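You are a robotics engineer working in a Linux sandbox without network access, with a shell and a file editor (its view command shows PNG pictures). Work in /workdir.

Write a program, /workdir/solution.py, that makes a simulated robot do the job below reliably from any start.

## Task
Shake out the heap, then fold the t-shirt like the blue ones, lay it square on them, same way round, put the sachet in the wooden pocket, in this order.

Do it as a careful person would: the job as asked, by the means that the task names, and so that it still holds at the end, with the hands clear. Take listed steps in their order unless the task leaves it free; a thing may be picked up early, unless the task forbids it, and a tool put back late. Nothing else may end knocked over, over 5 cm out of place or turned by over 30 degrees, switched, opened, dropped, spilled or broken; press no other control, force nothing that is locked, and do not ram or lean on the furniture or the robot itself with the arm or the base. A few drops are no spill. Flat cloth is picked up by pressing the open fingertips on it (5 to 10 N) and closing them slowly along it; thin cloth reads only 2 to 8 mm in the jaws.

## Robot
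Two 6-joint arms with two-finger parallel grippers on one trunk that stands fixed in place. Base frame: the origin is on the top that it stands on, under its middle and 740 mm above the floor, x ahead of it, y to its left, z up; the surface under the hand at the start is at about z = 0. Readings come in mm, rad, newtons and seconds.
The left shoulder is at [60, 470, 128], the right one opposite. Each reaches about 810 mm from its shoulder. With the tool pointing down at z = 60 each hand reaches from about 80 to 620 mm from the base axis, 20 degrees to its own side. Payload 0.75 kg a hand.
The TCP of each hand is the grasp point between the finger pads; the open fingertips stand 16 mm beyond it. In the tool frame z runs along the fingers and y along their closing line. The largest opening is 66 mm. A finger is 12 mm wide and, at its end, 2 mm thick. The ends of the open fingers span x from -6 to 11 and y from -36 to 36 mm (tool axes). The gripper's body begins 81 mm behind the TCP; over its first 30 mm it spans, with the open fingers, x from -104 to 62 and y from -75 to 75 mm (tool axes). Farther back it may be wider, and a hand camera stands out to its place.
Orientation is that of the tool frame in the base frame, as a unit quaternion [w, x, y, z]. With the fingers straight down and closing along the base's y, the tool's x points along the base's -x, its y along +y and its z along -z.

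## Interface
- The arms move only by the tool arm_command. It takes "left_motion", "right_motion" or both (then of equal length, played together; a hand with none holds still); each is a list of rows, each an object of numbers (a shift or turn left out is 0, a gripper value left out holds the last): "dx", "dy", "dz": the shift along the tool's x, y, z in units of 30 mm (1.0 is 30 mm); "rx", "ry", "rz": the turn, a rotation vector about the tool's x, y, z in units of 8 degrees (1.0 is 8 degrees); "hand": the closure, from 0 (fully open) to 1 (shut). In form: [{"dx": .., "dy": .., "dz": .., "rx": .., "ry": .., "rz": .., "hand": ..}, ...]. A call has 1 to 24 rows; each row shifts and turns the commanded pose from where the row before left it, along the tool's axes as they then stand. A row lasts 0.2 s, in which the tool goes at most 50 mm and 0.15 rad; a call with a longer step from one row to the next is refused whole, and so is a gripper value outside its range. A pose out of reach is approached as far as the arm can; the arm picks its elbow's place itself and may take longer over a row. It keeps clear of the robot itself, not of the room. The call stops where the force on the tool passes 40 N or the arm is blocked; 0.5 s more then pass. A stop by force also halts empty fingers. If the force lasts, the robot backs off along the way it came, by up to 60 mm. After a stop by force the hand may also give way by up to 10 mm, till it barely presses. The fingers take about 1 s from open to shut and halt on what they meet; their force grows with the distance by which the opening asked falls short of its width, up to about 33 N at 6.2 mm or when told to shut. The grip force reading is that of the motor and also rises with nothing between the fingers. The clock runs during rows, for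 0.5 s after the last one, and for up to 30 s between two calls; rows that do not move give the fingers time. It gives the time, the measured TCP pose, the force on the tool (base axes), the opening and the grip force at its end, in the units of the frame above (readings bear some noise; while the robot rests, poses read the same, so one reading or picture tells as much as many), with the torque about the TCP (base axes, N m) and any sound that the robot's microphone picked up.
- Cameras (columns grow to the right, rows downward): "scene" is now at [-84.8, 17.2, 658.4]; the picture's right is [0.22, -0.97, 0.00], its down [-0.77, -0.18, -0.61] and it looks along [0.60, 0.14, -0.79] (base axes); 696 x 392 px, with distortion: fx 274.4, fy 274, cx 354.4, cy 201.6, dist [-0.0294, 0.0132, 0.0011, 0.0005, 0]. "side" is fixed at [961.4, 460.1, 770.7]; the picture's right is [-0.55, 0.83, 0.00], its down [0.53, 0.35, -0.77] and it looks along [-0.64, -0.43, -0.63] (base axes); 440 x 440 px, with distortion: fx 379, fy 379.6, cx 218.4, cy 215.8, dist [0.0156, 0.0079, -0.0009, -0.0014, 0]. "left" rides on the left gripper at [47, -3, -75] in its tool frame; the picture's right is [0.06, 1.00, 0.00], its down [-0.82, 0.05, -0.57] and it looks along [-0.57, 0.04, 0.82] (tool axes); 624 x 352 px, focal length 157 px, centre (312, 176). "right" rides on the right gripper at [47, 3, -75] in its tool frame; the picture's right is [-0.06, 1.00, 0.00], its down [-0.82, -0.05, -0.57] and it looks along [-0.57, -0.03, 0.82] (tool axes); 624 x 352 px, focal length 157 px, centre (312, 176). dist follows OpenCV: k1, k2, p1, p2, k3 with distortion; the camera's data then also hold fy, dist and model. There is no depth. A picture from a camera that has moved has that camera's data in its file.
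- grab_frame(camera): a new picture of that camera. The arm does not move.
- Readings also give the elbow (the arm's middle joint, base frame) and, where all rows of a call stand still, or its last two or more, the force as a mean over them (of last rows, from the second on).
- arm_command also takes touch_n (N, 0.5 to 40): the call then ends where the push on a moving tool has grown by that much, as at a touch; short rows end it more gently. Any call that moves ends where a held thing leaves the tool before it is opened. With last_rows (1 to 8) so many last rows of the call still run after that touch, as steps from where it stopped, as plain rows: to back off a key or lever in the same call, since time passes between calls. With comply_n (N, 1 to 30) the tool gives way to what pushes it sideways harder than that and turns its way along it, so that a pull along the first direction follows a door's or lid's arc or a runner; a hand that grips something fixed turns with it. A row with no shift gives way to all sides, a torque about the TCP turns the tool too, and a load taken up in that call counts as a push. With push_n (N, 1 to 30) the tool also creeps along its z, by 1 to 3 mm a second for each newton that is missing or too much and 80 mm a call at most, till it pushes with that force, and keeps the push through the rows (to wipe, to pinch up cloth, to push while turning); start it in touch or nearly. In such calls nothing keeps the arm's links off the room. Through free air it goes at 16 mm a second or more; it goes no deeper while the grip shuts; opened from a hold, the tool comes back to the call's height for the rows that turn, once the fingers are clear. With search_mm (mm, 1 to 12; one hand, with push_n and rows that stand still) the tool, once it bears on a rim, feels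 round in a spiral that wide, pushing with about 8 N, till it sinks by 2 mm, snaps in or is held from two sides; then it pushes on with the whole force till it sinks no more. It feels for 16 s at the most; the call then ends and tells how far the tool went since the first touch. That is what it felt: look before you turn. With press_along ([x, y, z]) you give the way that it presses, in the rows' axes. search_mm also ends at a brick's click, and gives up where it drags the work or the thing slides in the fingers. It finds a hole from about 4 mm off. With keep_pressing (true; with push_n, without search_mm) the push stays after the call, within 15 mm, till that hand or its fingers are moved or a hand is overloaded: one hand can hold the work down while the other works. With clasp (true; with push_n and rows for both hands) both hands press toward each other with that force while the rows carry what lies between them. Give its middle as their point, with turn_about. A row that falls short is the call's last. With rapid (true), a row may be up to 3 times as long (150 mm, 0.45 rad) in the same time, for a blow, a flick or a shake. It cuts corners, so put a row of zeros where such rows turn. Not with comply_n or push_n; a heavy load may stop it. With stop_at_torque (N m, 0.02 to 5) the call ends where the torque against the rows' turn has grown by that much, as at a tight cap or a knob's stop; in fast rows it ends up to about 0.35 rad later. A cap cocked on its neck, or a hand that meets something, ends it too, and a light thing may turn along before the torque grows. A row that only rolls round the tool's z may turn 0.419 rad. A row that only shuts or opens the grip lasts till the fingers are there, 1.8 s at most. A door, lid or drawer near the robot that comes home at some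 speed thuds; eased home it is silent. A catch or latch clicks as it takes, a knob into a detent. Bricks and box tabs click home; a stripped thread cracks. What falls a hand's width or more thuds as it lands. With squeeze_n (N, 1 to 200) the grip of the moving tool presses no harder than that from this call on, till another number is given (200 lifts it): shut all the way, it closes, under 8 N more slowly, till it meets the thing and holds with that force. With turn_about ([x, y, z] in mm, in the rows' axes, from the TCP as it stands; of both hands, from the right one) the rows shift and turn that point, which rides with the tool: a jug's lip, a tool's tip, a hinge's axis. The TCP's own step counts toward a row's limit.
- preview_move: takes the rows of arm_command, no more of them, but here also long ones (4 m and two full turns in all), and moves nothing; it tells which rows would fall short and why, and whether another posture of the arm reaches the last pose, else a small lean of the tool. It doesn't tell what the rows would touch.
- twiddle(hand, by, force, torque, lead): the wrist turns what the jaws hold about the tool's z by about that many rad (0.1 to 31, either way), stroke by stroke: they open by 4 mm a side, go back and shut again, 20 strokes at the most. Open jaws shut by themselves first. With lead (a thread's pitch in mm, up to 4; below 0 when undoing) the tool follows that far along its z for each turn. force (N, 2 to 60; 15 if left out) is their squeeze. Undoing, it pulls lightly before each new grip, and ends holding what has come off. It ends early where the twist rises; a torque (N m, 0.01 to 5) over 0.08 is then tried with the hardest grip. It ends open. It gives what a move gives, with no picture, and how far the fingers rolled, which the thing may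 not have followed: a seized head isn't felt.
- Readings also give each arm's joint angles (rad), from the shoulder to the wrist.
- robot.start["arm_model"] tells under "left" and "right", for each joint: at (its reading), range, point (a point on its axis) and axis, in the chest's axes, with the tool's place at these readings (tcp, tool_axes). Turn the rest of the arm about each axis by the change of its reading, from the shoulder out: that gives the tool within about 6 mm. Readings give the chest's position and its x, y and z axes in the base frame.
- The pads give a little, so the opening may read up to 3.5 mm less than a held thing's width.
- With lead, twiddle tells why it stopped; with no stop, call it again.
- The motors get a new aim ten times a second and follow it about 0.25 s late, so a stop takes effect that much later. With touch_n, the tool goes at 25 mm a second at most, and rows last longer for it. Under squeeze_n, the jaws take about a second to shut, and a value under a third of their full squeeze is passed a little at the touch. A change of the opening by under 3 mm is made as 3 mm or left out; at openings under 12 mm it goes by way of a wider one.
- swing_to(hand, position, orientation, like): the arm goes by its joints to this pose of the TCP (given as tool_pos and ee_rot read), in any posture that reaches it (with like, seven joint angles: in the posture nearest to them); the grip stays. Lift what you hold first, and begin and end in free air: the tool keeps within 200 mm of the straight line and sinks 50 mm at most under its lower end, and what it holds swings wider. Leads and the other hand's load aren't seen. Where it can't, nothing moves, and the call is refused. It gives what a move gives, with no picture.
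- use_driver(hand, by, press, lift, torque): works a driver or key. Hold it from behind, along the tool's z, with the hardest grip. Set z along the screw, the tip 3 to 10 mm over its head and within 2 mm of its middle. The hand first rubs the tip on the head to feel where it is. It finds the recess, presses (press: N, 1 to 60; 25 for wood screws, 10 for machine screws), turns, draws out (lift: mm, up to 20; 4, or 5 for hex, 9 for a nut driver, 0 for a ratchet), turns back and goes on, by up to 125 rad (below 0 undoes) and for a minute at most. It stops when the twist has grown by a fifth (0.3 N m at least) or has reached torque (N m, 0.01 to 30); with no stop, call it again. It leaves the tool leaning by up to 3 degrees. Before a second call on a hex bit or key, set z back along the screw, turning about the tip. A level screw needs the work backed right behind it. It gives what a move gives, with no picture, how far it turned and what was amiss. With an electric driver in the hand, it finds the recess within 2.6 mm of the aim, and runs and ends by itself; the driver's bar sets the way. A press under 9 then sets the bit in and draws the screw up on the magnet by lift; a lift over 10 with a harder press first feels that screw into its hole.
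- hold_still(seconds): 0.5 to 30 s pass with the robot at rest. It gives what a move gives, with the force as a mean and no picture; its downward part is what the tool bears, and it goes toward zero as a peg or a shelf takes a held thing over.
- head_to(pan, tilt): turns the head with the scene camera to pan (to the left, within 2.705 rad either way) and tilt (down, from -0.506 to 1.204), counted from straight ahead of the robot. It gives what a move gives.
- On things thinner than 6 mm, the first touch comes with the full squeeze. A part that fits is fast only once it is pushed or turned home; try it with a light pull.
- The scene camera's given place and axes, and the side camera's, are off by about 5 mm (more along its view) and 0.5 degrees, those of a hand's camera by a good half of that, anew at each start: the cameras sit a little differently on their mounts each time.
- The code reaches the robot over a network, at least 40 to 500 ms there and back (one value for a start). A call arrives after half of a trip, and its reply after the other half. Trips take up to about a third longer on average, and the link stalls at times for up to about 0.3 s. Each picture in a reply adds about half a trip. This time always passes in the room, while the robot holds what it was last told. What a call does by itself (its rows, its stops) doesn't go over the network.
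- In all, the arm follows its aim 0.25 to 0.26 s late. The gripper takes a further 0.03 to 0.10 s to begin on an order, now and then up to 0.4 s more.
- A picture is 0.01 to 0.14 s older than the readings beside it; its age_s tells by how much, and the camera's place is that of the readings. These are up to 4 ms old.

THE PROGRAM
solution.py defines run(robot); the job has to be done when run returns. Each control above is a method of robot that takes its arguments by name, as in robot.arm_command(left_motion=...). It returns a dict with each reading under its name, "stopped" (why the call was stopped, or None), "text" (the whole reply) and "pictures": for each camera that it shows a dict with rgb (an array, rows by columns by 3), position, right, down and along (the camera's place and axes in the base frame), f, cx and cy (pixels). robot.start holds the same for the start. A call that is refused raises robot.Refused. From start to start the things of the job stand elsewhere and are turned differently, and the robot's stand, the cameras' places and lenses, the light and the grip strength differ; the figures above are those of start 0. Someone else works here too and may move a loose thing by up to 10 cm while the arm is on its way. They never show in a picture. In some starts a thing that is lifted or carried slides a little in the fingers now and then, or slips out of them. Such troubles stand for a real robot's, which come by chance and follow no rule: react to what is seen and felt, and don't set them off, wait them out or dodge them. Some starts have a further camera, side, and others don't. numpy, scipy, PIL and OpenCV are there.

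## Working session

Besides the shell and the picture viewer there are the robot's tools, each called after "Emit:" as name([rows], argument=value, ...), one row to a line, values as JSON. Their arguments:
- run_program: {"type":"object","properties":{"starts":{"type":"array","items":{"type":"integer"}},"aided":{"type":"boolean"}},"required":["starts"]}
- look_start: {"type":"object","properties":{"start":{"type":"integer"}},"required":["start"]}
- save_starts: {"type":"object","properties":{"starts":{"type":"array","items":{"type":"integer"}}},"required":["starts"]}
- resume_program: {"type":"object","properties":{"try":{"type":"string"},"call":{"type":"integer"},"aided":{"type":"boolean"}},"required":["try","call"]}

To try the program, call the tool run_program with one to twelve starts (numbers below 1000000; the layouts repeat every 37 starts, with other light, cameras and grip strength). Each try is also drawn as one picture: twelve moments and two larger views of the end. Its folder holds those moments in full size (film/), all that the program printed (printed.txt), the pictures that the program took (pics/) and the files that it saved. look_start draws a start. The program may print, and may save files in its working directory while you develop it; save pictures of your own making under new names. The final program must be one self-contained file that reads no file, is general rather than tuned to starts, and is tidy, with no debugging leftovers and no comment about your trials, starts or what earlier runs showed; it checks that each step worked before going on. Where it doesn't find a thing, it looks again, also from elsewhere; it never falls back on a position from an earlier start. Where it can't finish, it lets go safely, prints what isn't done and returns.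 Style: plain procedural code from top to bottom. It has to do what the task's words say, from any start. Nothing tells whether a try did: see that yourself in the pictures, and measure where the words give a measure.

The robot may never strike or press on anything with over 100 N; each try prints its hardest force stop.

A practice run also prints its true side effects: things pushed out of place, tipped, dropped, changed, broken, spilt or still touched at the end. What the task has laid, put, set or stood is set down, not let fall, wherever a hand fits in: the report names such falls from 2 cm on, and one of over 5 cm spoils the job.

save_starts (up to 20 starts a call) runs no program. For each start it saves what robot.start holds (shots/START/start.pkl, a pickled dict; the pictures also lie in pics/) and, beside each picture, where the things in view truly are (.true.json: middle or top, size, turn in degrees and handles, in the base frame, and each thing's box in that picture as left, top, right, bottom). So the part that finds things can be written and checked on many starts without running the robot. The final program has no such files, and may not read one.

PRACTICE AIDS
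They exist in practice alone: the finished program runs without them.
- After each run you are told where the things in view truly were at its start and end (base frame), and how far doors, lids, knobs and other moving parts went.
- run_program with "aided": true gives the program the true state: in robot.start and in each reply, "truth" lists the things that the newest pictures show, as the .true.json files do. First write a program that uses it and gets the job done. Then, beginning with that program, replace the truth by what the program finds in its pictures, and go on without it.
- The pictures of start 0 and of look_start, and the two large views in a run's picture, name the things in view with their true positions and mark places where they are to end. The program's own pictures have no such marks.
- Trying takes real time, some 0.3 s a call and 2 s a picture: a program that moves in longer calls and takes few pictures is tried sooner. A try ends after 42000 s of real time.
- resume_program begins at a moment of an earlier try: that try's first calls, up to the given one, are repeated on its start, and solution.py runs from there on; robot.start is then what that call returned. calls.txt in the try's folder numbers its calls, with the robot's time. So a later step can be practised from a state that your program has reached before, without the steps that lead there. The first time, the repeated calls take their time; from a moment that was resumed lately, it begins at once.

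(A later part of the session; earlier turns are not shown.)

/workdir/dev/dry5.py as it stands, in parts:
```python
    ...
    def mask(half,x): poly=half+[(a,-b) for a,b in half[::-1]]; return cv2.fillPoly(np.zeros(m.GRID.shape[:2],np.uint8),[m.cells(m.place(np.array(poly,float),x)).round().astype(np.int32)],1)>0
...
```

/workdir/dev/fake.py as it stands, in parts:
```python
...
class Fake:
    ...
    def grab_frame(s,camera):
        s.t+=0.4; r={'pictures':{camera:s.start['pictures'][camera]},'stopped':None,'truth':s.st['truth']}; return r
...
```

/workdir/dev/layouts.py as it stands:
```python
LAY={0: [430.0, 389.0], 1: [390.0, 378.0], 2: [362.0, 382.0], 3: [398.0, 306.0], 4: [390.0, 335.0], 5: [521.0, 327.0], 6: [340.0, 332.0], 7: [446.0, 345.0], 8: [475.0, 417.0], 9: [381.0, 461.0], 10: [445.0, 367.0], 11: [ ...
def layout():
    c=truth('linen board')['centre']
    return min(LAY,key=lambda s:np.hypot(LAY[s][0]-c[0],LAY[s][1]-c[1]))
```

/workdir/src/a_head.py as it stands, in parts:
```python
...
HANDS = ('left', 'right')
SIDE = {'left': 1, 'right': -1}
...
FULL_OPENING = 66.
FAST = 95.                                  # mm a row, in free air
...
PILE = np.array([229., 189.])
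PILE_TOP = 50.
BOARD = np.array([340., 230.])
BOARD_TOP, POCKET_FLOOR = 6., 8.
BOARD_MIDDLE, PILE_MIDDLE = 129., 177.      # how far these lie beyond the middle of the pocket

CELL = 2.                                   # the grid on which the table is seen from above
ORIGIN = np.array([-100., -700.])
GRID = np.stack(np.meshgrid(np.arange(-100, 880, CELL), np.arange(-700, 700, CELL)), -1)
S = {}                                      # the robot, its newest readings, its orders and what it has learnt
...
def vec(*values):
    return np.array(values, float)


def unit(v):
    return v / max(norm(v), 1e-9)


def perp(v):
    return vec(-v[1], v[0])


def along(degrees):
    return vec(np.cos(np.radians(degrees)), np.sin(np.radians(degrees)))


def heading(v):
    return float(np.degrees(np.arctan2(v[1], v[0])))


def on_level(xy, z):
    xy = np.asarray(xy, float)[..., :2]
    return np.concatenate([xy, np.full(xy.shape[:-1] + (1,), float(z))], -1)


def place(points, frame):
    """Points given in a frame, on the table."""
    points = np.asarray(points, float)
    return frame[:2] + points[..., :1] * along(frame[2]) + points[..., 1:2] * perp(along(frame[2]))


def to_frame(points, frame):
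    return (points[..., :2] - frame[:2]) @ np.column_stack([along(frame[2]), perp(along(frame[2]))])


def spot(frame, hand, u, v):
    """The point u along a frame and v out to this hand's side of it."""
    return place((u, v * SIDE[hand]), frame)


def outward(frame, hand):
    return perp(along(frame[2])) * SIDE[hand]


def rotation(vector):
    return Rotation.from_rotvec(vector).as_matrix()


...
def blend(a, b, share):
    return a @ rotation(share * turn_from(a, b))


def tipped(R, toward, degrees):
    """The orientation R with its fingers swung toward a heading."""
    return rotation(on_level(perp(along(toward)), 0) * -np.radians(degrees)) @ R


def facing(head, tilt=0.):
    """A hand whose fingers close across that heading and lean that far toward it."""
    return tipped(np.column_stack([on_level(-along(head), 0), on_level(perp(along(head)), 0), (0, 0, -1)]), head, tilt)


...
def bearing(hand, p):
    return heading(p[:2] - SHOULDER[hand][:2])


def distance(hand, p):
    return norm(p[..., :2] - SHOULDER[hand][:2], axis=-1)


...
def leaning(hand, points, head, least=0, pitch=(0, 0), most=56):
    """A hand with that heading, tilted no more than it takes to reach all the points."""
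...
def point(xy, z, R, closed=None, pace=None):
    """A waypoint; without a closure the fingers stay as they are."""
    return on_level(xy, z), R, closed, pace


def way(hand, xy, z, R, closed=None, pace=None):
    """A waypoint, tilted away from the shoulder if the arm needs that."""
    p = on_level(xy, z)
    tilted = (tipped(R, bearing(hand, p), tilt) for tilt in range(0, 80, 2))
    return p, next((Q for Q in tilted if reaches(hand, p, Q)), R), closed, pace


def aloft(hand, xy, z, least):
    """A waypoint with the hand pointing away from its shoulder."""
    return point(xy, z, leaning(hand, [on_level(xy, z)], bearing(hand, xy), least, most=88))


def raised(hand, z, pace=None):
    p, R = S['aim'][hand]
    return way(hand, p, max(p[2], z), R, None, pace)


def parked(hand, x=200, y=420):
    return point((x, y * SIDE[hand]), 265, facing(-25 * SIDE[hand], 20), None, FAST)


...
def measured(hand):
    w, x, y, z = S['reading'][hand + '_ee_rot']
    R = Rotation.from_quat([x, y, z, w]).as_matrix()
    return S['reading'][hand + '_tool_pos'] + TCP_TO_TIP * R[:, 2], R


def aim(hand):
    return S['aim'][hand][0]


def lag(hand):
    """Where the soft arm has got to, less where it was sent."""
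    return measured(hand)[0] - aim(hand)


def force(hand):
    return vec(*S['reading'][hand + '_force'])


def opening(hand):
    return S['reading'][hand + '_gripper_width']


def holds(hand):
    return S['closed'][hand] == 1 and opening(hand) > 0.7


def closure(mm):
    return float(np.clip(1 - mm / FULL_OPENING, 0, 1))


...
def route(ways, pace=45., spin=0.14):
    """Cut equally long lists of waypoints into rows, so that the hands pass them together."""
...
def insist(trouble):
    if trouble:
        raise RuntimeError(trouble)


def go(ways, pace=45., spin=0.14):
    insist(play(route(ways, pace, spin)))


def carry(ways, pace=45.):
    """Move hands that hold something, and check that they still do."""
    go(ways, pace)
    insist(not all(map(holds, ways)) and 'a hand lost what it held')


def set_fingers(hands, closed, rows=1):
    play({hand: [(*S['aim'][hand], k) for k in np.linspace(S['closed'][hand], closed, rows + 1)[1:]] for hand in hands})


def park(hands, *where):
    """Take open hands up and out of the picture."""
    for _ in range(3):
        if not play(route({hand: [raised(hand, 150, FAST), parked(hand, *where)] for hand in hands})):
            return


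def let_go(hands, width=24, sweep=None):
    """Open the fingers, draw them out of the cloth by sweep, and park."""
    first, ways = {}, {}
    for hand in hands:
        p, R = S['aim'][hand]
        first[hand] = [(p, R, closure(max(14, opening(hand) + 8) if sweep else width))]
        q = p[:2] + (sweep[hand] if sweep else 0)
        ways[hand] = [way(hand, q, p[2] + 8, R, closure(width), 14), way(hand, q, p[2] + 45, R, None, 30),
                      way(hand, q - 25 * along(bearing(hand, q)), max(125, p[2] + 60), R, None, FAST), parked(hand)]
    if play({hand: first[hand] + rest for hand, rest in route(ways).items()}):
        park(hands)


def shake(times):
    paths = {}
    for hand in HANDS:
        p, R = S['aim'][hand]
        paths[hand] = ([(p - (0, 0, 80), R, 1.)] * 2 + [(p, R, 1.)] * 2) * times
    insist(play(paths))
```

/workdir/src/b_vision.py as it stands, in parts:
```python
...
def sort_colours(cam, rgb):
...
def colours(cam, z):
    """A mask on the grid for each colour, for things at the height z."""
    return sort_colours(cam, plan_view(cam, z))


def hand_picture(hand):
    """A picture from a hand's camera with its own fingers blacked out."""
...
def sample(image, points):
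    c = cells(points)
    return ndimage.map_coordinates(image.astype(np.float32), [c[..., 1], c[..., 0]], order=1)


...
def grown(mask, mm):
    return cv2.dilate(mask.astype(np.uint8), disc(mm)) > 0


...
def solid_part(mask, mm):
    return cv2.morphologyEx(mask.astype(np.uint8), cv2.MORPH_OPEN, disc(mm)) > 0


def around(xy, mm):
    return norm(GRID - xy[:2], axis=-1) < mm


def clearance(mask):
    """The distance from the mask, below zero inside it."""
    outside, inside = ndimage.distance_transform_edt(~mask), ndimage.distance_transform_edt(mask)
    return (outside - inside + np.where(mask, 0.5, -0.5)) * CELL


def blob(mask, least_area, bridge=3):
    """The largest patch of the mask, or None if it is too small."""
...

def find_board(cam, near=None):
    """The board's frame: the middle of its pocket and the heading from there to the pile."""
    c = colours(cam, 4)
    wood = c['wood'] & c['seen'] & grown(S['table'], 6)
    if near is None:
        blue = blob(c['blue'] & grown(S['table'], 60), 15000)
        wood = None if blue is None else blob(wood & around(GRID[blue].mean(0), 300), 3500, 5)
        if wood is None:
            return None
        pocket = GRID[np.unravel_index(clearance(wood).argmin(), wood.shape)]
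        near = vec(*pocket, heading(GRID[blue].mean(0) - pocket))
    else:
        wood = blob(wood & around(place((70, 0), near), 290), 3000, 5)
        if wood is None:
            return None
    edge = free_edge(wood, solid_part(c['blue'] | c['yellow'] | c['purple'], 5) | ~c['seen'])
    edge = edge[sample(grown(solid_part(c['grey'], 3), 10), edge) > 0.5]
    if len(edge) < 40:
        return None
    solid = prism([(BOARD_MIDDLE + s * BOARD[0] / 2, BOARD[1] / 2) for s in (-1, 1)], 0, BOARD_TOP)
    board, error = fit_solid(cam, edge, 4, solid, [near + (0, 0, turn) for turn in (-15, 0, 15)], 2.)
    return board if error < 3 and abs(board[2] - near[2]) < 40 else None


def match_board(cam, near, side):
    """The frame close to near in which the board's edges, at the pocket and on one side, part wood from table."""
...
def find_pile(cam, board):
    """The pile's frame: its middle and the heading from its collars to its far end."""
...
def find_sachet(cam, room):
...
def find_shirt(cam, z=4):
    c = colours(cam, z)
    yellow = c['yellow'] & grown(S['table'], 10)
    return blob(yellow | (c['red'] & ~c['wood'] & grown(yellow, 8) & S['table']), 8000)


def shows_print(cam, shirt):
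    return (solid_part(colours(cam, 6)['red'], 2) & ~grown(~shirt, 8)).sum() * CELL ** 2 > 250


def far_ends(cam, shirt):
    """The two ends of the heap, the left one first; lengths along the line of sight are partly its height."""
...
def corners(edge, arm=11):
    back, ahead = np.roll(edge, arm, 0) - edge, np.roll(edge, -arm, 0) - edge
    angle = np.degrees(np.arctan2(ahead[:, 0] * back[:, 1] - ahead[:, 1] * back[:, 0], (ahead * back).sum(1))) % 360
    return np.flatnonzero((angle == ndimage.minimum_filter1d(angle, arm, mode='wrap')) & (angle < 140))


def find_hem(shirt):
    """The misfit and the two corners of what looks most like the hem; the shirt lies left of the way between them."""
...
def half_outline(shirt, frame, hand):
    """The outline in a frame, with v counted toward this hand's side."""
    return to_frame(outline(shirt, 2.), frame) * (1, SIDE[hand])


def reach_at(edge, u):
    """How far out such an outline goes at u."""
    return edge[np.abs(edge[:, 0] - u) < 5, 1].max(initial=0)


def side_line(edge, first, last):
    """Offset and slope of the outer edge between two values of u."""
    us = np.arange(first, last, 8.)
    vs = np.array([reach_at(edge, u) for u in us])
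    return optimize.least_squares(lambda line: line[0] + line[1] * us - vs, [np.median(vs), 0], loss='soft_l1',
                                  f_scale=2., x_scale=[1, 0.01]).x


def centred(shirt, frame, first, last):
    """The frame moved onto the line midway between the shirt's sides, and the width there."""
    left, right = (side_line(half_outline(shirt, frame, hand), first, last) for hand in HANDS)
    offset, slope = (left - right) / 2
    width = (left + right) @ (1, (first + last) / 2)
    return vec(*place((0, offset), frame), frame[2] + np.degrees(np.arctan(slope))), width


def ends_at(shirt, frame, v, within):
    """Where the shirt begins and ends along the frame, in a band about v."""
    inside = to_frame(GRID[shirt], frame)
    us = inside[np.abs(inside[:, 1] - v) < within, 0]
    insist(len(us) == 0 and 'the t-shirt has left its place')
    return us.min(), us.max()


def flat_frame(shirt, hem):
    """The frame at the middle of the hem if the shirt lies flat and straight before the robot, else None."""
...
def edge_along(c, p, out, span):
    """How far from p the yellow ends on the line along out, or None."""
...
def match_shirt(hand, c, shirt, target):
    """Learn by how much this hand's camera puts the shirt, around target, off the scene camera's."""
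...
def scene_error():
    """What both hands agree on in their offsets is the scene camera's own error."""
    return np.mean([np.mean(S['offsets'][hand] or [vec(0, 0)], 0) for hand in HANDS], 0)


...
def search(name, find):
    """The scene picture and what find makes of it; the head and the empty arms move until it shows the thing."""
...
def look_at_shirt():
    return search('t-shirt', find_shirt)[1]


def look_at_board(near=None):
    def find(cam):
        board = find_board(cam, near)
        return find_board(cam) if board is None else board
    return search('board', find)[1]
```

```bash
cd /workdir/src && python3 - <<'E'
s=open('a_head.py').read()
old=s[s.index("def let_go("):s.index("def shake(")]
new='''def let_go(hands, width=24, sweep=None, stay_near=False):
    """Open the fingers, draw them out of the cloth by sweep, and park."""
    first, ways = {}, {}
    for hand in hands:
        p, R = S['aim'][hand]
        first[hand] = [(p, R, closure(max(14, opening(hand) + 8) if sweep else width))]
        q = p[:2] + (sweep[hand] if sweep else 0)
        ways[hand] = [way(hand, q, p[2] + 8, R, closure(width), 14), way(hand, q, p[2] + 45, R, None, 30)]
        if not stay_near:
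            ways[hand] += [way(hand, q - 25 * along(bearing(hand, q)), max(125, p[2] + 60), R, None, FAST),
                           parked(hand)]
    if play({hand: first[hand] + rest for hand, rest in route(ways).items()}):
        park(hands)


'''
s=s.replace(old,new)
s=s.replace('''CELL = 2.   ''','''CORNER_BITE, CORNER_INSET = 36., 30.        # the grip on a corner of the folded shirt
CORNER_YAW, CORNER_PITCH = 55., 24.
LAY_YAW, LAY_PITCH, LAY_HEIGHT = 45., 22., 14.      # the hands as they set it on the pile

CELL = 2.   ''')
open('a_head.py','w').write(s)
s=open('b_vision.py').read()
s=s.replace('''def find_board(cam, near=None):
    """The board's frame: the middle of its pocket and the heading from there to the pile."""''','''def find_board(cam, near=None, top='blue'):
    """The board's frame: the middle of its pocket and the heading from there to the pile, whose top has that colour."""''')
s=s.replace('''        blue = blob(c['blue'] & grown(S['table'], 60), 15000)
        wood = None if blue is None else blob(wood & around(GRID[blue].mean(0), 300), 3500, 5)''','''        pile = blob(c[top] & grown(S['table'], 60), 15000)
        wood = None if pile is None else blob(wood & around(GRID[pile].mean(0), 300), 3500, 5)''')
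s=s.replace("heading(GRID[blue].mean(0) - pocket))","heading(GRID[pile].mean(0) - pocket))")
old=s[s.index("def look_at_board("):]
new='''def look_at_board():
    def find(cam):
        boards = (find_board(cam, near, top) for near, top in ((S['board'], 'blue'), (None, 'blue'), (None, 'yellow')))
        return next((board for board in boards if board is not None), None)

    S['board'] = search('board', find)[1]
    return S['board']


'''
s=s.replace(old,new)
open('b_vision.py','w').write(s)
E
cat > c_steps.py <<'E'
# Pinching cloth

def edge_grip(hand, edge, out, bite, gap, tilt, pitch, follow=0.35):
    """A grip across an edge: one fingertip bite mm in on the cloth, the other gap mm outside it and lower."""
    head = max(heading(perp(out)), heading(-perp(out)), key=lambda a: along(a) @ along(0.7 * bearing(hand, edge)))
    R = leaning(hand, [on_level(edge, -8), on_level(edge + 8 * along(head), 50)], head, tilt, (heading(-out), pitch))
    return {'middle': edge + out * (gap - bite) / 2, 'R': R, 'span': (bite + gap) / np.cos(np.radians(pitch)),
            'rise': (bite + gap) / 2 * np.tan(np.radians(pitch)),
            'draw': -out * (follow * (bite + gap) + 4 * give(hand, edge)),
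            'peek': along(head) * max(0, 14 - 0.7 * np.degrees(np.arccos(-R[2, 2])))}


def give(hand, p):
    """By how many mm the arm yields to a newton there."""
    return distance(hand, p) / 375


def hover(grips, z):
    """Hold the open hands over their grips so that their cameras see them."""
    ways = {}
    for hand, grip in grips.items():
        p = grip['middle'] + grip['peek']
        ways[hand] = [way(hand, 0.85 * p + 0.15 * aim(hand)[:2], z + 55, grip['R'], closure(grip['span']), FAST),
                      way(hand, p, z, grip['R'])]
    go(ways)


def press_and_shut(grips, surface):
    """Press the open fingertips down till the force shows it, and close them slowly along the table."""
    level = {hand: max(surface, grip['rise']) for hand, grip in grips.items()}
    go({hand: [point(grip['middle'], level[hand] + 18, grip['R'], closure(grip['span']))]
        for hand, grip in grips.items()}, 14)
    log('   lag', {h: np.round(lag(h), 1) for h in grips}, 'F', {h: force(h)[2] for h in grips})  #dev
    ways = {}
    for hand, grip in grips.items():
        p, off = grip['middle'], np.clip(lag(hand), -6, (6, 6, 8))
        ways[hand] = [point(p - off[:2] - 1.5 * along(bearing(hand, p)), level[hand] - off[2] - 4 * give(hand, p),
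                            grip['R'])]
    for _ in range(4):
        play(route(ways, 9))
        show('down', ways)  #dev
        ways = {hand: [point(p, p[2] - min(11 - force(hand)[2], 8) * give(hand, p), R)]
                for hand, (p, R) in S['aim'].items() if hand in grips and force(hand)[2] < 6.5}
        if not ways:
            break
    paths = {}
    for hand, grip in grips.items():
        p, R = S['aim'][hand]
        p = p - (0, 0, (np.clip(10 - force(hand)[2], 0, 8) - np.clip(force(hand)[2] - 18, 0, 6) / 2) * give(hand, p))
        draw = on_level(grip['draw'], surface - level[hand])
        paths[hand] = [(p, R, S['closed'][hand])] + [(p + draw * k, R, 1.) for k in (0.05, 0.3, 0.65, 1, 1, 1)]
        S['pinched'][hand] = grip['middle'], R
    S['squeeze'] = 30
    play(paths)
    S['squeeze'] = 200
    if any(holds(hand) and S['reading'][hand + '_grip_force'] < 10 for hand in grips):
        set_fingers(grips, 1.)
    show('pinch', grips)  #dev


def pinch_edges(shirt, edges, bite, pitch=4., tilts=(0, 0), surface=2.):
    """Pinch the shirt at edges, each given as a point, the way out and, next to a corner, the way to that corner.

    Gives the pinched points as the scene camera would place them.
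    """
    todo, pinched = list(edges), {}
    for deeper, gap, steeper in ((0, 9, 0), (3, 5, -6), (7, 11, 5)):
        grips = {hand: edge_grip(hand, edges[hand][0] + S['offset'][hand], edges[hand][1], bite + deeper, gap, tilt,
                                 pitch + steeper) for hand, tilt in zip(HANDS, tilts) if hand in todo}
        hover(grips, surface + 38)
        for hand, grip in grips.items():
            edge, out, to_corner = edges[hand]
            c = colours(hand_picture(hand), surface + 1.5)
            match_shirt(hand, c, shirt, edge)
            edge = edge + S['offset'][hand]
            if to_corner is not None:
                edge = edge + unit(to_corner) * (
                    edge_along(c, edge - 0.8 * bite * out + to_corner, unit(to_corner), 16) or 0)
            edge = edge + out * (edge_along(c, edge, out, 16 + 2 * deeper) or 0)
            log('   edge', hand, np.round(edge - S['offset'][hand] - edges[hand][0], 1))  #dev
            grip['middle'] = edge + out * (gap - bite - deeper) / 2
            pinched[hand] = edge - S['offset'][hand] - out * (bite + deeper)
        press_and_shut(grips, surface)
        todo = [hand for hand in todo if not holds(hand)]
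        if not todo:
            return pinched
        log('   MISSED', todo)  #dev
    raise RuntimeError('the fingers get no hold of the t-shirt')


def put_back():
    """After a mishap near the table: take what a hand still holds back to where it was pinched, and let go."""
    ways = {}
    for hand in filter(holds, HANDS):
        p, R = S['pinched'][hand]
        height = 12 + min(0.3 * norm(aim(hand)[:2] - p), 90)
        ways[hand] = [way(hand, (aim(hand)[:2] + p) / 2, max(height, aim(hand)[2] / 2), R), way(hand, p, 10, R)]
    if ways:
        play(route(ways, 28))
    let_go(HANDS)


def put_down():
    """After a mishap in the air: lay what a hand still holds on the middle of the table, and let go."""
    high = [hand for hand in HANDS if holds(hand) and aim(hand)[2] > 60]
    if len(high) < 2:
        let_go([hand for hand in HANDS if hand not in high], 40)
    if high:
        half = max(norm(aim('left') - aim('right')) / 2 if len(high) == 2 else 0, 70)
        play(route({hand: [aloft(hand, aim(hand), max(aim(hand)[2], 400), 55)]
                    + [aloft(hand, (x, SIDE[hand] * half - 55), z, tilt)
                       for x, z, tilt in ((480, 440, 55), (370, 250, 40), (190, 20, 20))] for hand in high}))
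        let_go(high, 34)


# Shaking out

def choose_place(cam, shirt, half_shape, best_x, xs):
    """Where on the table a shape, given by one half, lies clear of the other things."""
    c = colours(cam, 0)
    things = solid_part(c['wood'] | c['blue'] | c['purple'], 6) & ~grown(shirt, 8)
    spots = np.array([(x, y) for x in xs for y in range(-130, 131, 5)], float)
    shape = np.array([(u, s * v) for u, v in half_shape for s in (-1, 1)], float)
    room = sample(clearance(things | ~S['table']), spots[:, None] + shape).min(1)
    best = (np.minimum(room, 24) - np.abs(spots - (best_x, -55)) @ (0.2, 0.15)).argmax()
    log('   place', spots[best], 'room', round(float(room[best])))  #dev
    return spots[best]


def pinch_heap(cam, shirt):
    """Pinch the two ends of the heap."""
    ends = far_ends(cam, shirt)
    across, grips = unit(ends[0] - ends[1]), {}
    on_board = (np.abs(to_frame(ends, S['board']) - (PILE_MIDDLE, 0)) < PILE / 2 - 15).all(1).any()
    insist(on_board and 'the t-shirt lies crumpled on the pile')
    for hand, end in zip(HANDS, ends):
        p = end - 12 * SIDE[hand] * across
        grips[hand] = {'middle': p, 'span': 36, 'rise': 0, 'draw': vec(0, 0), 'peek': 0,
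                       'R': leaning(hand, [on_level(p, -8), on_level(p, 110)], bearing(hand, p), 24)}
    for depth in (10, 13, 16):
        hover(grips, 70)
        for hand, grip in grips.items():
            c = colours(hand_picture(hand), 5)
            cloth = c['yellow'] & c['seen'] & around(grip['middle'], 55)
            insist(cloth.sum() < 25 and 'the heap is not where it was seen')
            inside = -clearance(c['yellow'] | ~c['seen'])[cloth]
            points = GRID[cloth][inside >= min(depth, inside.max())]
            outmost = SIDE[hand] * points @ across - 0.35 * norm(points - grip['middle'], axis=1)
            grip['middle'] = points[outmost.argmax()]
        press_and_shut(grips, 3.)
        grips = {hand: grip for hand, grip in grips.items() if not holds(hand)}
        if not grips:
            return
        log('   MISSED', list(grips))  #dev
    raise RuntimeError('the fingers get no hold of the heap')


def spread_heap(cam, shirt):
    """Lift the heap by its ends, stretch and shake it, and draw it out on the table toward the robot."""
    x0, y0 = choose_place(cam, shirt, [(0, 235), (40, 215), (90, 165), (200, 165), (325, 165)], 165, range(135, 200, 5))
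    pinch_heap(cam, shirt)
    half = 185

    def held(hand, x, z, tilt):
        return aloft(hand, vec(x, y0 + SIDE[hand] * half), z, tilt)

    carry({hand: [raised(hand, 90), aloft(hand, (held(hand, 380, 450, 55)[0] + aim(hand)) / 2, 290, 40),
                  held(hand, 380, 450, 55)] for hand in HANDS})
    while half < 220 and force('right')[1] - force('left')[1] < 7:
        half += 18
        carry({hand: [held(hand, 380, 450, 55)] for hand in HANDS})
    half -= 4
    shake(2)
    carry({hand: [held(hand, x0 + 390, 375, 55), held(hand, x0 + 240, 240, 40), held(hand, x0, 20, 20)]
           for hand in HANDS})
    let_go(HANDS, 34, {hand: vec(-12, 12 * SIDE[hand]) for hand in HANDS})


def pinch_hem(shirt, hem, first):
    """Pinch the hem's corners, the left hand that with the index first. Gives half the span that keeps it taut."""
    across, edges = unit(hem[1] - hem[0]), {}
    for hand, k in zip(HANDS, (first, 1 - first)):
        to_corner = 14 * (2 * k - 1) * across
        edges[hand] = hem[k] - to_corner, -perp(across), to_corner
    pinch_edges(shirt, edges, 18, 3, (15, 15))
    return norm(aim('left') - aim('right')) / 2 + 3


def lay_from_hem(cam, shirt, hem, first):
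    """Hang the shirt from its hem, shake it, and draw it out flat toward the robot."""
    shape = [(0, 160), (120, 160), (245, 195), (290, 215), (330, 230), (385, 135), (425, 55), (420, 0)]
    x0, y0 = choose_place(cam, shirt, shape, 120, range(95, 160, 5))
    half = pinch_hem(shirt, hem, first)

    def at(hand, x):
        return vec(x + S['offset'][hand][0], y0 + SIDE[hand] * half)

    carry({hand: [raised(hand, 70), aloft(hand, at(hand, np.clip(hem[0, 0], 320, 460)), 330, 50),
                  aloft(hand, at(hand, 460), 535, 72)] for hand in HANDS})
    shake(1)
    ways = {}
    for hand in HANDS:
        R = leaning(hand, [on_level(at(hand, x0 + 18), 0)], -90 * SIDE[hand], 15)
        ways[hand] = [aloft(hand, at(hand, 590), 440, 65), aloft(hand, at(hand, 400), 290, 45),
                      way(hand, at(hand, x0 + 90), 70, R), point(at(hand, x0 + 18), 4, R, None, 30)]
    carry(ways)
    let_go(HANDS, 24, {hand: vec(-24, 0) for hand in HANDS})


def lay_crosswise(shirt, hem):
    """Lay the shirt down with one corner of its hem behind the other, so that the hands can change corners."""
    half = pinch_hem(shirt, hem, 0)
    stations = ((300, -55, 90, 240, 40), (350, -55, 90, 440, 55), (350, -110, 135, 440, 55), (350, -170, 180, 400, 55),
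                (350, -90, 180, 220, 40), (350, 40, 180, 12, 20))
    carry({hand: [raised(hand, 70)] + [aloft(hand, vec(x, y) + SIDE[hand] * half * along(turn), z, tilt)
                                       for x, y, turn, z, tilt in stations] for hand in HANDS})
    let_go(HANDS, 24, {hand: vec(0, 20) for hand in HANDS})


def shake_out():
    """Work on the shirt till it lies flat, front down, with its hem toward the robot. Gives its mask and frame."""
    last = None
    for moves_left in range(7, -1, -1):
        cam, shirt = search('t-shirt', find_shirt)
        misfit, hem = find_hem(shirt)
        frame = flat_frame(shirt, hem) if misfit < 5 else None
        note('shake out', last, 'hem', round(misfit, 1), 'area', shirt.sum() * CELL ** 2, 'print', shows_print(cam, shirt))  #dev
        if frame is not None and not shows_print(cam, shirt):
            return shirt, frame
        insist(not moves_left and 'the t-shirt does not come to lie flat')
        spread = shirt.sum() * CELL ** 2 > 70000
        try:
            if frame is not None:
                lay_crosswise(shirt, hem)
                last = 'crosswise'
            elif last == 'crosswise' and misfit < 8:
                lay_from_hem(cam, shirt, hem, hem[:, 0].argmax())
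                last = 'hem'
            elif (spread and misfit < 6.5) or (last == 'spread' and misfit < 12):
                lay_from_hem(cam, shirt, hem, hem[:, 1].argmax())
                last = 'hem'
            else:
                spread_heap(cam, shirt)
                last = 'spread'
        except RuntimeError:
            mishap()  #dev
            put_down()


# Folding

def fold_over(hand, frame, start, flat, line, top):
    """Carry the pinched point from start over the line to the mirror image of its place on the flat shirt."""
    R, pivot = S['aim'][hand][1], line + 5

    def at(u, v, z, pace):
        return way(hand, spot(frame, hand, u, v) + S['offset'][hand], z, S['pinched'][hand][1], None, pace)

    arc = []
    for angle in (40, 70, 105, 135):
        u, v = start + (flat - start) * min(1, angle / 105)
        out, up = 0.93 * (v - pivot) * along(angle)
        arc.append(at(u, pivot + out, 4 + up, 28))
    end = 2 * pivot - flat[1]
    log('   fold', hand, np.round(start), np.round(flat), round(end))  #dev
    carry({hand: arc + [at(flat[0], end + 14, top + 10, 28), at(flat[0], end, top, 15)]})
    let_go([hand], 22, {hand: -22 * outward(frame, hand)})


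def fold_edges(shirt, frame, edges, flat, bite, line, tops):
    """Pinch the sides at edges, and fold first the left and then the right one over the line."""
    pinched = pinch_edges(shirt, {hand: (spot(frame, hand, *edge), outward(frame, hand), None)
                                  for hand, edge in edges.items()}, bite)
    start = {hand: to_frame(p, frame) * (1, SIDE[hand]) for hand, p in pinched.items()}
    if len(edges) == 2:
        u, v = start['right']
        flap, aside = v - line - 5, tipped(S['aim']['right'][1], frame[2] + 90, 25)
        carry({'right': [way('right', spot(frame, 'right', u, v - 0.04 * flap) + S['offset']['right'], 4 + 0.25 * flap,
                             aside)]}, 28)
    for hand, top in zip(HANDS, tops):
        if hand in edges:
            fold_over(hand, frame, start[hand], start[hand] + flat[hand] - edges[hand], line, top)


def waist(edge):
    return vec(55, reach_at(edge, 55))


def cuff(edge):
    """The place for the fingers on a sleeve's end."""
    sleeve = edge[(edge[:, 0] > 235) & (edge[:, 0] < 365)]
    insist(len(sleeve) == 0 and 'the t-shirt has left its place')
    u = min(sleeve[sleeve[:, 1] > sleeve[:, 1].max() - 3, 0].mean() - 16, 325)
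    return vec(u, reach_at(edge, u))


def fold_in_sides(shirt, frame):
    """Fold in the sides at the hem, then at the sleeves. Gives the shirt's new mask."""
    for find, bite, line, tops in [(waist, 16, 84, (7, 7)), (cuff, 18, 87, (9, 13))]:
        if find is waist:
            cuffs = {hand: cuff(half_outline(shirt, frame, hand)) for hand in HANDS}
        for tries_left in (3, 2, 1, 0):
            edges = {hand: find(half_outline(shirt, frame, hand)) for hand in HANDS}
            note('sides', find.__name__, {h: np.round(e) for h, e in edges.items()})  #dev
            edges = {hand: edge for hand, edge in edges.items() if edge[1] > 122}
            if not edges:
                break
            insist(not tries_left and 'a side of the t-shirt does not stay folded')
            flat = {hand: cuffs[hand] if edge[1] > 190 and norm(cuffs[hand] - edge) < 70 else edge
                    for hand, edge in edges.items()}
            try:
                fold_edges(shirt, frame, edges, flat, bite, line, tops)
            except RuntimeError:
                mishap()  #dev
                put_back()
            shirt = look_at_shirt()
    return shirt


def fold_hem(shirt, frame):
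    """Pinch the hem with the sides that lie on it, and carry it over onto the shoulders."""
    edges, across, shoulders, tilts = {}, {}, [], (30, 22)
    for hand in HANDS:
        edge = half_outline(shirt, frame, hand)
        across[hand] = np.clip(reach_at(edge, edge[:, 0].min() + 25) - 19, 62, 80)
        hem, shoulder = ends_at(shirt, frame, SIDE[hand] * across[hand], 3)
        edges[hand] = spot(frame, hand, hem, across[hand]), -along(frame[2]), None
        shoulders.append(shoulder)
    pinched = pinch_edges(shirt, edges, 20, 7, tilts, 4.)
    land, ways = np.mean(shoulders) - 31, {}
    log('   shoulders', np.round(shoulders), 'across', across, 'land', round(land))  #dev
    for hand, tilt in zip(HANDS, tilts):
        half, ways[hand] = (land - to_frame(pinched[hand], frame)[0]) / 2, []
        for angle in np.radians([20, 45, 70, 95, 120, 145, 165, 178]):
            radius = half * (1 - 0.1 * np.sin(2 * angle) ** 2 - 0.05 * np.sin(angle))
            offset = S['offset'][hand] + (scene_error() - S['offset'][hand]) * angle / np.pi
            p = spot(frame, hand, land - half - radius * np.cos(angle), across[hand] + 1) + offset
            p = on_level(p, 8 + radius * np.sin(angle))
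            ways[hand].append((p, leaning(hand, [p], frame[2] - 90 * SIDE[hand], tilt), None, 35 if angle < 3 else 18))
    carry(ways)
    let_go(HANDS, 24, {hand: 22 * along(frame[2]) for hand in HANDS})


def fold_in_half(shirt, frame):
    """Gives the folded shirt's mask and frame, and where along that the fold and the collar lie."""
    frame = centred(shirt, frame, 20, 385)[0]
    collar = ends_at(shirt, frame, 0, 80)[1]
    note('strip', np.round(frame, 1), collar, [(u, *(round(reach_at(half_outline(shirt, frame, h), u)) for h in HANDS)) for u in range(20, 400, 40)])  #dev
    for _ in range(2):
        try:
            fold_hem(shirt, frame)
        except RuntimeError:
            mishap()  #dev
            put_back()
        shirt = look_at_shirt()
        folds = [ends_at(shirt, frame, v, 10)[0] for v in (-50, 50)]
        note('packet', np.round(folds), collar)  #dev
        if all(abs(collar - fold - PILE[0]) < 35 for fold in folds):
            return shirt, frame, np.mean(folds), collar
        insist(max(folds) > 70 and 'the t-shirt is folded askew')
    raise RuntimeError('the hem does not stay on the shoulders')


# Moving the board

def work_place(board, shirt, frame):
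    """A free place for the board at which both hands reach the pile."""
    off_shirt, on_table = clearance(shirt), -clearance(S['table'])
    rim = np.array([p for k in np.linspace(-1, 1, 8) for s in (-1, 1) for p in ((k, s), (s, k))])
    rim = rim * BOARD / 2 + (BOARD_MIDDLE, 0)
    spots = np.array([(x, y) for x in range(120, 330, 10) for y in range(100, 460, 10)], float)
    left_hand = place([(365, 175), (335, 160)], frame)

    def lack(distances, least):
        return np.maximum(least - distances.min(1), 0)

    best = (np.inf,)
    for turn in range(-50, 11, 5):
        turned = vec(0, 0, turn)
        edge = spots[:, None] + place(rim, turned)
        grips = spots[:, None] + place(vec((-100, 75), (-100, -75), (130, -75)) + (PILE_MIDDLE, 0), turned)
        off_pile = (np.abs(to_frame(left_hand - spots[:, None], turned) - (PILE_MIDDLE, 0)) - PILE / 2).max(-1)
        cost = 6 * (lack(sample(off_shirt, edge), 24) + lack(sample(on_table, edge), -10)
                    + lack(distance('left', edge), 135) + lack(norm(edge, axis=-1), 80))
        cost += 3 * (lack(off_pile, 32) + lack(distance('left', grips[:, :1]), 235))
        cost += np.maximum(distance('right', grips[:, 1:]) - (660, 700), 0).sum(1)
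        cost += 0.04 * norm(spots - board[:2], axis=1) + 0.3 * abs(turn - board[2]) + 0.4 * abs(turn + 10)
        if cost.min() < best[0]:
            best = cost.min(), vec(*spots[cost.argmin()], turn)
    log('   work place', best)  #dev
    return best[1]


def is_at(board, goal, within):
    return norm(board[:2] - goal[:2]) < within and abs(board[2] - goal[2]) < 0.4 * within


def slide_board(board, goal, within, looked_again):
    """Take the board by the side wall of its pocket and slide it to goal."""
    wall = (-4, -61)
    p = place(wall, board) + scene_error()
    R = leaning('left', [on_level(p, 10)], board[2])
    go({'left': [way('left', p, 150, R, closure(50), FAST), way('left', p, 52, R)]})
    seen = match_board(hand_picture('left'), board, -1)
    log('   board', np.round(board, 1), 'by hand', seen if seen is None else np.round(seen, 1))  #dev
    insist(seen is None and not looked_again and 'the board is not where it was seen')
    seen = board + on_level(scene_error(), 0) if seen is None else seen
    off = np.clip(lag('left'), -8, 8)
    p = place(wall, seen) - 0.6 * off[:2]
    R = leaning('left', [on_level(p, 10)], seen[2])
    go({'left': [point(p, 36, R), point(p, 14 - off[2], R, None, 15)]})
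    S['squeeze'] = 40
    set_fingers(['left'], 1., 5)
    show('wall', ['left'])  #dev
    insist(not 3 < opening('left') < 13 and 'the fingers have missed the pocket')
    shift, z, target = aim('left')[:2] - place(wall, board), aim('left')[2] + 6, goal
    for _ in range(3):
        stations = np.linspace(S['board'], target, 5)[1:]
        go({'left': [way('left', place(wall, at) + shift, z, rotation((0, 0, np.radians(at[2] - board[2]))) @ R)
                     for at in stations]}, 18, 0.05)
        S['board'], found = target, find_board(picture('scene'), goal)
        log('   at', found, 'goal', goal)  #dev
        if found is None or is_at(found, goal, 0.6 * within):
            break
        target = target + np.clip(goal - found, (-25, -25, -12), (25, 25, 12))


def bring_board(goal, within):
    for attempt in range(5):
        board = look_at_board()
        note('board', np.round(board, 1), 'goal', np.round(goal, 1))  #dev
        if is_at(board, goal, within):
            return board
        insist(attempt == 4 and 'the board does not go to its place')
        try:
            slide_board(board, goal, within, attempt > 0)
        except RuntimeError:
            mishap()  #dev
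            S['board'] = board
        S['squeeze'] = 200
        let_go(['left'], max(26, opening('left')))


# Turning the folded shirt over onto the pile

def corner_grip(hand, frame, u, v, bite, gap, yaw, tilt, pitch):
    """A slanting grip across a corner of the folded shirt, with the inner fingertip at u, v."""
    out = along(frame[2] + yaw * SIDE[hand])
    return edge_grip(hand, spot(frame, hand, u, v) + bite * out, out, bite, gap, tilt, pitch, 0.5)


def find_corner(hand, frame, collar, half):
    """Where this hand's camera sees the shoulder end and the side of the folded shirt."""
    c = colours(hand_picture(hand), 3.)

    def shift(points, out, span):
        found = [edge_along(c, spot(frame, hand, u, v), out, span) for u, v in points]
        log('   corner', hand, found)  #dev
        found = [d for d in found if d is not None]
        insist(not found and 'the folded t-shirt is not where it was seen')
        return np.clip(np.median(found), -22, 22)

    v = half + shift([(collar - du, half) for du in (44, 54, 64, 74)], outward(frame, hand), 32)
    return vec(collar - 32 + shift([(collar - 22, v - dv) for dv in (14, 20, 26)], along(frame[2]), 38), v)


def shoulder_hangs(hand):
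    """Whether cloth has stayed behind, on the far side of the lifted fingers."""
    cam = hand_picture(hand)
    yellow = solid_part(sort_colours(cam, cam['rgb'][60:134])['yellow'], 4)
    log('   beyond', hand, (SIDE[hand] * (np.flatnonzero(yellow.any(0)) - cam['cx'])).max(initial=0), 'w', opening(hand))  #dev
    return (SIDE[hand] * (np.flatnonzero(yellow.any(0)) - cam['cx'])).max(initial=0) > 44


def hanging(hand, frame):
    return facing(frame[2] - 90 * SIDE[hand], 38)


def lift_corners(shirt, frame, collar):
    """Grip all layers at both shoulders and lift them a little. Gives the frame between the grips, and half their span."""
    half = {hand: np.clip(reach_at(half_outline(shirt, frame, hand), collar - 85), 85, 102) for hand in HANDS}
    frame, todo = frame + on_level(scene_error(), 0), HANDS
    for deeper, gap, steeper, least in ((0, 8, 0, 3), (4, 11, -7, 3), (7, 12, 4, 0.7), (4, 14, -12, 0.7)):
        hover({hand: corner_grip(hand, frame, collar - 54, half[hand] - 28, 35, 8, 25, 26, 24) for hand in todo}, 64)
        grips, bite = {}, CORNER_BITE + deeper
        for hand in todo:
            u, v = find_corner(hand, frame, collar, half[hand]) - (CORNER_INSET, bite * along(CORNER_YAW)[1])
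            grips[hand] = corner_grip(hand, frame, u, v, bite, gap, CORNER_YAW, 6, CORNER_PITCH + steeper)
        go({hand: [point(grip['middle'], 52, grip['R'], closure(grip['span']))] for hand, grip in grips.items()})
        press_and_shut(grips, 5.)
        peek('side', *todo)  #dev
        todo = [hand for hand in todo if opening(hand) < least]
        if not todo:
            low = dict(S['aim'])
            middle = vec(*(aim('left') + aim('right'))[:2] / 2, frame[2])
            span = norm(aim('left') - aim('right')) / 2 + 10

            def lifted(hand, back, z, share):
                return way(hand, spot(middle, hand, -back, span), z, blend(low[hand][1], hanging(hand, frame), share))

            play(route({hand: [lifted(hand, 5, 40, 0.1), lifted(hand, 22, 100, 0.5)] for hand in HANDS}, 30))
            peek('side')  #dev
            todo = [hand for hand in HANDS if shoulder_hangs(hand) or not holds(hand)]
            if not todo:
                return middle, span
            go({hand: [lifted(hand, 0, 40, 0.1), lifted(hand, -4, 10, 0)] for hand in HANDS}, 25)
        log('   SCOOP AGAIN', todo)  #dev
        let_go(todo, 30, {hand: 20 * along(frame[2] + CORNER_YAW * SIDE[hand]) for hand in todo}, stay_near=True)
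    raise RuntimeError('the fingers do not get all layers of the folded t-shirt')


def lay_on_pile(middle, span, hang, collar, pile):
    """Lift the folded shirt till it hangs, set its fold on the pile's far end and lay the shoulders toward the robot.

    The fold is hang mm below the fingers, and the collar ends collar mm beyond them.
    """
    carry({hand: [way(hand, spot(middle, hand, -back, span), z, hanging(hand, middle))
                  for back, z in ((70, hang - 15), (110, PILE_TOP + hang + 45))] for hand in HANDS}, 35)
    peek('side', 'scene')  #dev
    end = (collar - hang) / 2
    fold = end + hang
    log('   hang', round(hang), 'collar', round(collar), 'span', round(span), 'pile', np.round(pile, 1))  #dev

    def follow(*stations):
        ways = {}
        for hand, tilt, last_tilt in (('left', 30, 8), ('right', 42, 20)):
            upright, off = facing(pile[2] - 90 * SIDE[hand], tilt), np.clip(lag(hand), -20, 20) * (1, 1, 0.85)
            last = tipped(facing(pile[2] - (90 + LAY_YAW) * SIDE[hand], last_tilt), pile[2] - LAY_YAW * SIDE[hand],
                          LAY_PITCH)
            ways[hand] = [way(hand, spot(pile, hand, u, span) - off[:2], PILE_TOP + z - off[2],
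                              blend(upright, last, share), None, pace) for u, z, share, pace in stations]
        carry(ways)
        log('   lag', {h: np.round(lag(h)) for h in HANDS})  #dev

    def arc(angle, slack):
        up, back = (hang - slack) * along(angle)
        return fold - back, 6 + up, (angle - 15) / 70, 26

    follow((fold + 14, hang + 50, 0, 35), (fold + 14, hang + 30, 0, 12))
    peek('side', 'scene')  #dev
    follow((fold + 10, hang - 12, 0, 15), arc(15, 14))
    follow(arc(35, 12), arc(52, 10))
    follow(arc(70, 7), (end + 8, 34, 1, 20))
    peek('side', 'scene')  #dev
    follow((end, LAY_HEIGHT, 1, 10))
    show('set')  #dev
    peek('side', 'left', 'right')  #dev
    let_go(HANDS, 34, {hand: 32 * along(pile[2] + (180 - LAY_YAW) * SIDE[hand]) for hand in HANDS})


def lies_square(pile):
    """Whether the shirt's four edges are those of the pile."""
    shirt = search('t-shirt', lambda cam: find_shirt(cam, PILE_TOP + 14))[1]
    sides = [side_line(half_outline(shirt, pile, hand), -60, 85) @ (1, u) for hand in HANDS for u in (-60, 85)]
    off = np.r_[np.abs(ends_at(shirt, pile, 0, 70)) - PILE[0] / 2, np.array(sides) - PILE[1] / 2]
    note('on pile: near far left left right right', np.round(off))  #dev
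    peek('side')  #dev
    return np.abs(off).max() < 25


def fold_onto_pile():
    """Gives whether the shirt has come to lie square on the pile."""
    shirt, frame = shake_out()
    shirt = fold_in_sides(shirt, frame)
    shirt, frame, fold, collar = fold_in_half(shirt, frame)
    S['home'] = look_at_board()
    board = bring_board(work_place(S['home'], shirt, frame), 22)
    pile = search('pile', lambda cam: find_pile(cam, board))[1]
    middle, span = lift_corners(look_at_shirt(), frame, collar)
    gripped = to_frame(middle[:2] - scene_error(), frame)[0]
    log('   scene error', np.round(scene_error(), 1))  #dev
    lay_on_pile(middle, span, gripped - fold, collar - gripped, pile + on_level(scene_error(), 0))
    return lies_square(pile)


def return_board():
    if S['home'] is not None:
        bring_board(S['home'], 14)
        S['home'] = None


# The sachet

def take_sachet(hand, sachet, level):
    """Grip the sachet across its width. Gives how high the fingertips are over what it lies on."""
    head = max(sachet[2] + vec(-180, 0, 180), key=lambda a: along(a) @ along(0.6 * bearing(hand, sachet)))
    p = sachet[:2] + 22 * along(head)
    R = leaning(hand, [on_level(p, 0), on_level(p, 60)], head)
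    go({hand: [way(hand, p, 150, R, 0., FAST), way(hand, p, level + 62, R)]})
    seen = find_sachet(hand_picture(hand), around(sachet, 140))
    log('   sachet', np.round(sachet), 'by hand', seen if seen is None else np.round(seen))  #dev
    insist(seen is None and 'the sachet is not where it was seen')
    R = leaning(hand, [on_level(seen, 0), on_level(seen, 60)], head + (seen[2] - head + 90) % 180 - 90)
    go({hand: [point(seen, level + 34, R)]})
    off = np.clip(lag(hand), -9, 9)
    go({hand: [point(seen[:2] - off[:2], level + 7 - off[2], R)]}, 16)
    S['squeeze'] = 9
    set_fingers([hand], 1., 2)
    show('sachet', [hand])  #dev
    insist(not 15 < opening(hand) < 50 and 'the fingers have missed the sachet')
    return measured(hand)[0][2] - level


def set_down(hand, p, R, z):
    """Lower the held sachet till the fingertips are at z, and let go."""
    carry({hand: [way(hand, p, z + 12, R)]}, 14)
    play(route({hand: [way(hand, p, z - lag(hand)[2] - 2, R)]}, 7))
    show('set down', [hand])  #dev
    set_fingers([hand], closure(opening(hand) + 12), 3)
    go({hand: [raised(hand, aim(hand)[2] + 35, 20), raised(hand, 160, FAST), parked(hand)]})


def hand_across(height):
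    """Carry the sachet low over the table to where the left hand reaches it."""
    z, middle = aim('right')[2] + 16, vec(265, 15)
    carry({'right': [raised('right', z, 15), way('right', middle, z, facing(0))]}, 36)
    set_down('right', middle, facing(0), height)


def put_in_pocket(board, height):
    """Carry the sachet in from the side, just over the rim, and lower it where the hand's camera sees the pocket."""
    R, z = leaning('left', [on_level(board, 10)], board[2] - 90), height + 41

    def beside(v, level, pace=None):
        return way('left', place((-5, v), board), level, R, None, pace)

    carry({'left': [raised('left', z - 20, 15), beside(-230, z - 8), beside(-165, z)]}, 36)
    high = z - np.clip(lag('left')[2], -12, 0)
    carry({'left': [beside(-140, high, 15), beside(40, high)]}, 36)
    seen = match_board(hand_picture('left'), board, 1)
    log('   pocket', np.round(board, 1), 'by hand', seen if seen is None else np.round(seen, 1))  #dev
    seen = board + on_level(scene_error(), 0) if seen is None else seen
    R = leaning('left', [on_level(seen, 10)], seen[2] - 90)
    carry({'left': [way('left', seen, z - 4, R)]}, 20)
    set_down('left', seen[:2] - np.clip(lag('left')[:2], -8, 8), R, POCKET_FLOOR + height)


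def stow_sachet():
    for moves_left in range(7, -1, -1):
        board = look_at_board()
        sachet = search('sachet', lambda cam: find_sachet(cam, grown(S['table'], 10)))[1]
        u, v = to_frame(sachet, board)
        note('sachet', np.round(sachet), 'in pocket frame', round(u), round(v))  #dev
        if abs(u) < 34 and abs(v) < 70:
            return
        insist(not moves_left and 'the sachet does not get into the pocket')
        hand = 'left' if distance('left', sachet) < 570 else 'right'
        height = 0
        try:
            height = take_sachet(hand, sachet, BOARD_TOP if -45 < u < 60 and abs(v) < BOARD[1] / 2 else 0)
            if hand == 'left':
                put_in_pocket(board, height)
            else:
                hand_across(height)
        except RuntimeError:
            mishap()  #dev
            if holds(hand):
                play(route({hand: [way(hand, aim(hand), height + 2, S['aim'][hand][1])]}, 7))
            let_go([hand], FULL_OPENING)


# The job

def run(robot):
    S.update(robot=robot, reading=robot.start, view=None, board=None, home=None, squeeze=200, pinched={},
             told=dict.fromkeys(HANDS, 200), closed=dict.fromkeys(HANDS, 0.),
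             offset={hand: vec(0, 0) for hand in HANDS}, offsets={hand: [] for hand in HANDS})
    S['aim'] = {hand: measured(hand) for hand in HANDS}
    todo = ['fold the t-shirt and lay it on the pile', 'put the sachet in the pocket']
    try:
        park(HANDS)
        S['table'] = search('table', find_table)[1]
        look_at_board()
        for tries_left in (1, 0):
            try:
                if not fold_onto_pile():
                    print('Not done: the t-shirt is on the pile, but its edges are not square with it.')
                break
            except RuntimeError as trouble:
                mishap()  #dev
                put_down()
                return_board()
                insist(not tries_left and trouble)
        todo[0] = 'slide the board back to its place'
        return_board()
        del todo[0]
        stow_sachet()
    except (RuntimeError, robot.Refused) as trouble:
        mishap()  #dev
        S['aim'] = {hand: measured(hand) for hand in HANDS}
        put_down()
        print(f'Not done: {"; ".join(todo)}. Reason: {trouble}.')
E
cat > z_dev.py <<'E'


# ---- development harness
import traceback
def log(*a):
    with open('log.txt','a') as f: print(*a,file=f)
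def truth(name):
    for t in S.get('truth') or []:
        if t['name']==name: return t
def note(*a):
    t=truth('yellow t-shirt'); log('==',S['reading']['time_s'],*a)
    if t: log('      truth',{k:v for k,v in t.items() if k not in('name','box')})
    if a[0] in('board','sachet') or 'pile' in a[0]: log('      ',[{k:v for k,v in t.items() if k in('centre','top','yaw','tilt')} for t in S.get('truth') or [] if t['name'] in('wooden pocket','folded blue t-shirt','sachet')])
def show(tag,hands=HANDS):
    r=S['reading']; s=f"[{tag}] t={r['time_s']}"
    for h in hands: s+=f"\n    {h[0]} tip={np.round(measured(h)[0],1)} err={np.round(lag(h),1)} F={r[h+'_force']} w={r[h+'_gripper_width']} g={r[h+'_grip_force']}"
    log(s)
def mishap(): log('   MISHAP',traceback.format_exc().strip().splitlines()[-1]); show('mishap')
def picture(camera):
    r=S['robot'].grab_frame(camera=camera)
    if camera=='scene' and 'truth' in r: S['truth']=r['truth']
    return r['pictures'][camera]
def peek(*cams):
    for c in cams:
        try: picture(c)
        except Exception: pass
    t=truth('yellow t-shirt')
    if 'scene' in cams and t: log('      truth',{k:v for k,v in t.items() if k not in('name','box')})
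class TimeUp(Exception): pass
_play=play
def play(paths):
    if S['reading']['time_s']>S.get('cap',CAP): raise TimeUp
    return _play(paths)
_run=run
def run(robot):
    S['truth']=robot.start.get('truth'); t=truth('linen board')
    if t:
        L=min(LAY,key=lambda s:np.hypot(LAY[s][0]-t['centre'][0],LAY[s][1]-t['centre'][1])); globals().update(VAR.get(L,{})); log('layout',L,VAR.get(L))
    try: _run(robot); log('end',S['reading']['time_s'])
    except Exception: log(traceback.format_exc())
E
head -1 ../dev/layouts.py >> z_dev.py
cat > z_var.py <<'E'
CAP=300
VAR={}
E
cat > /workdir/build.sh <<'E'
#!/bin/bash
# build.sh dev|final [extra files]
cd /workdir/src
if [ "$1" = final ]; then cat a_head.py b_vision.py c_steps.py | grep -v '  #dev$' > /workdir/solution.py
else shift; cat a_head.py b_vision.py c_steps.py z_dev.py z_var.py "$@" > /workdir/solution.py; fi
python3 -m py_compile /workdir/solution.py && wc -l /workdir/solution.py && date
E
chmod +x /workdir/build.sh; /workdir/build.sh final; awk 'length>120{print FILENAME": "FNR": "length}' /workdir/solution.py; /workdir/build.sh dev
```

```text
1349 /workdir/solution.py
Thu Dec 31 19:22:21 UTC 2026
/workdir/solution.py: 1158: 123
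1443 /workdir/solution.py
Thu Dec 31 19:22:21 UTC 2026
```

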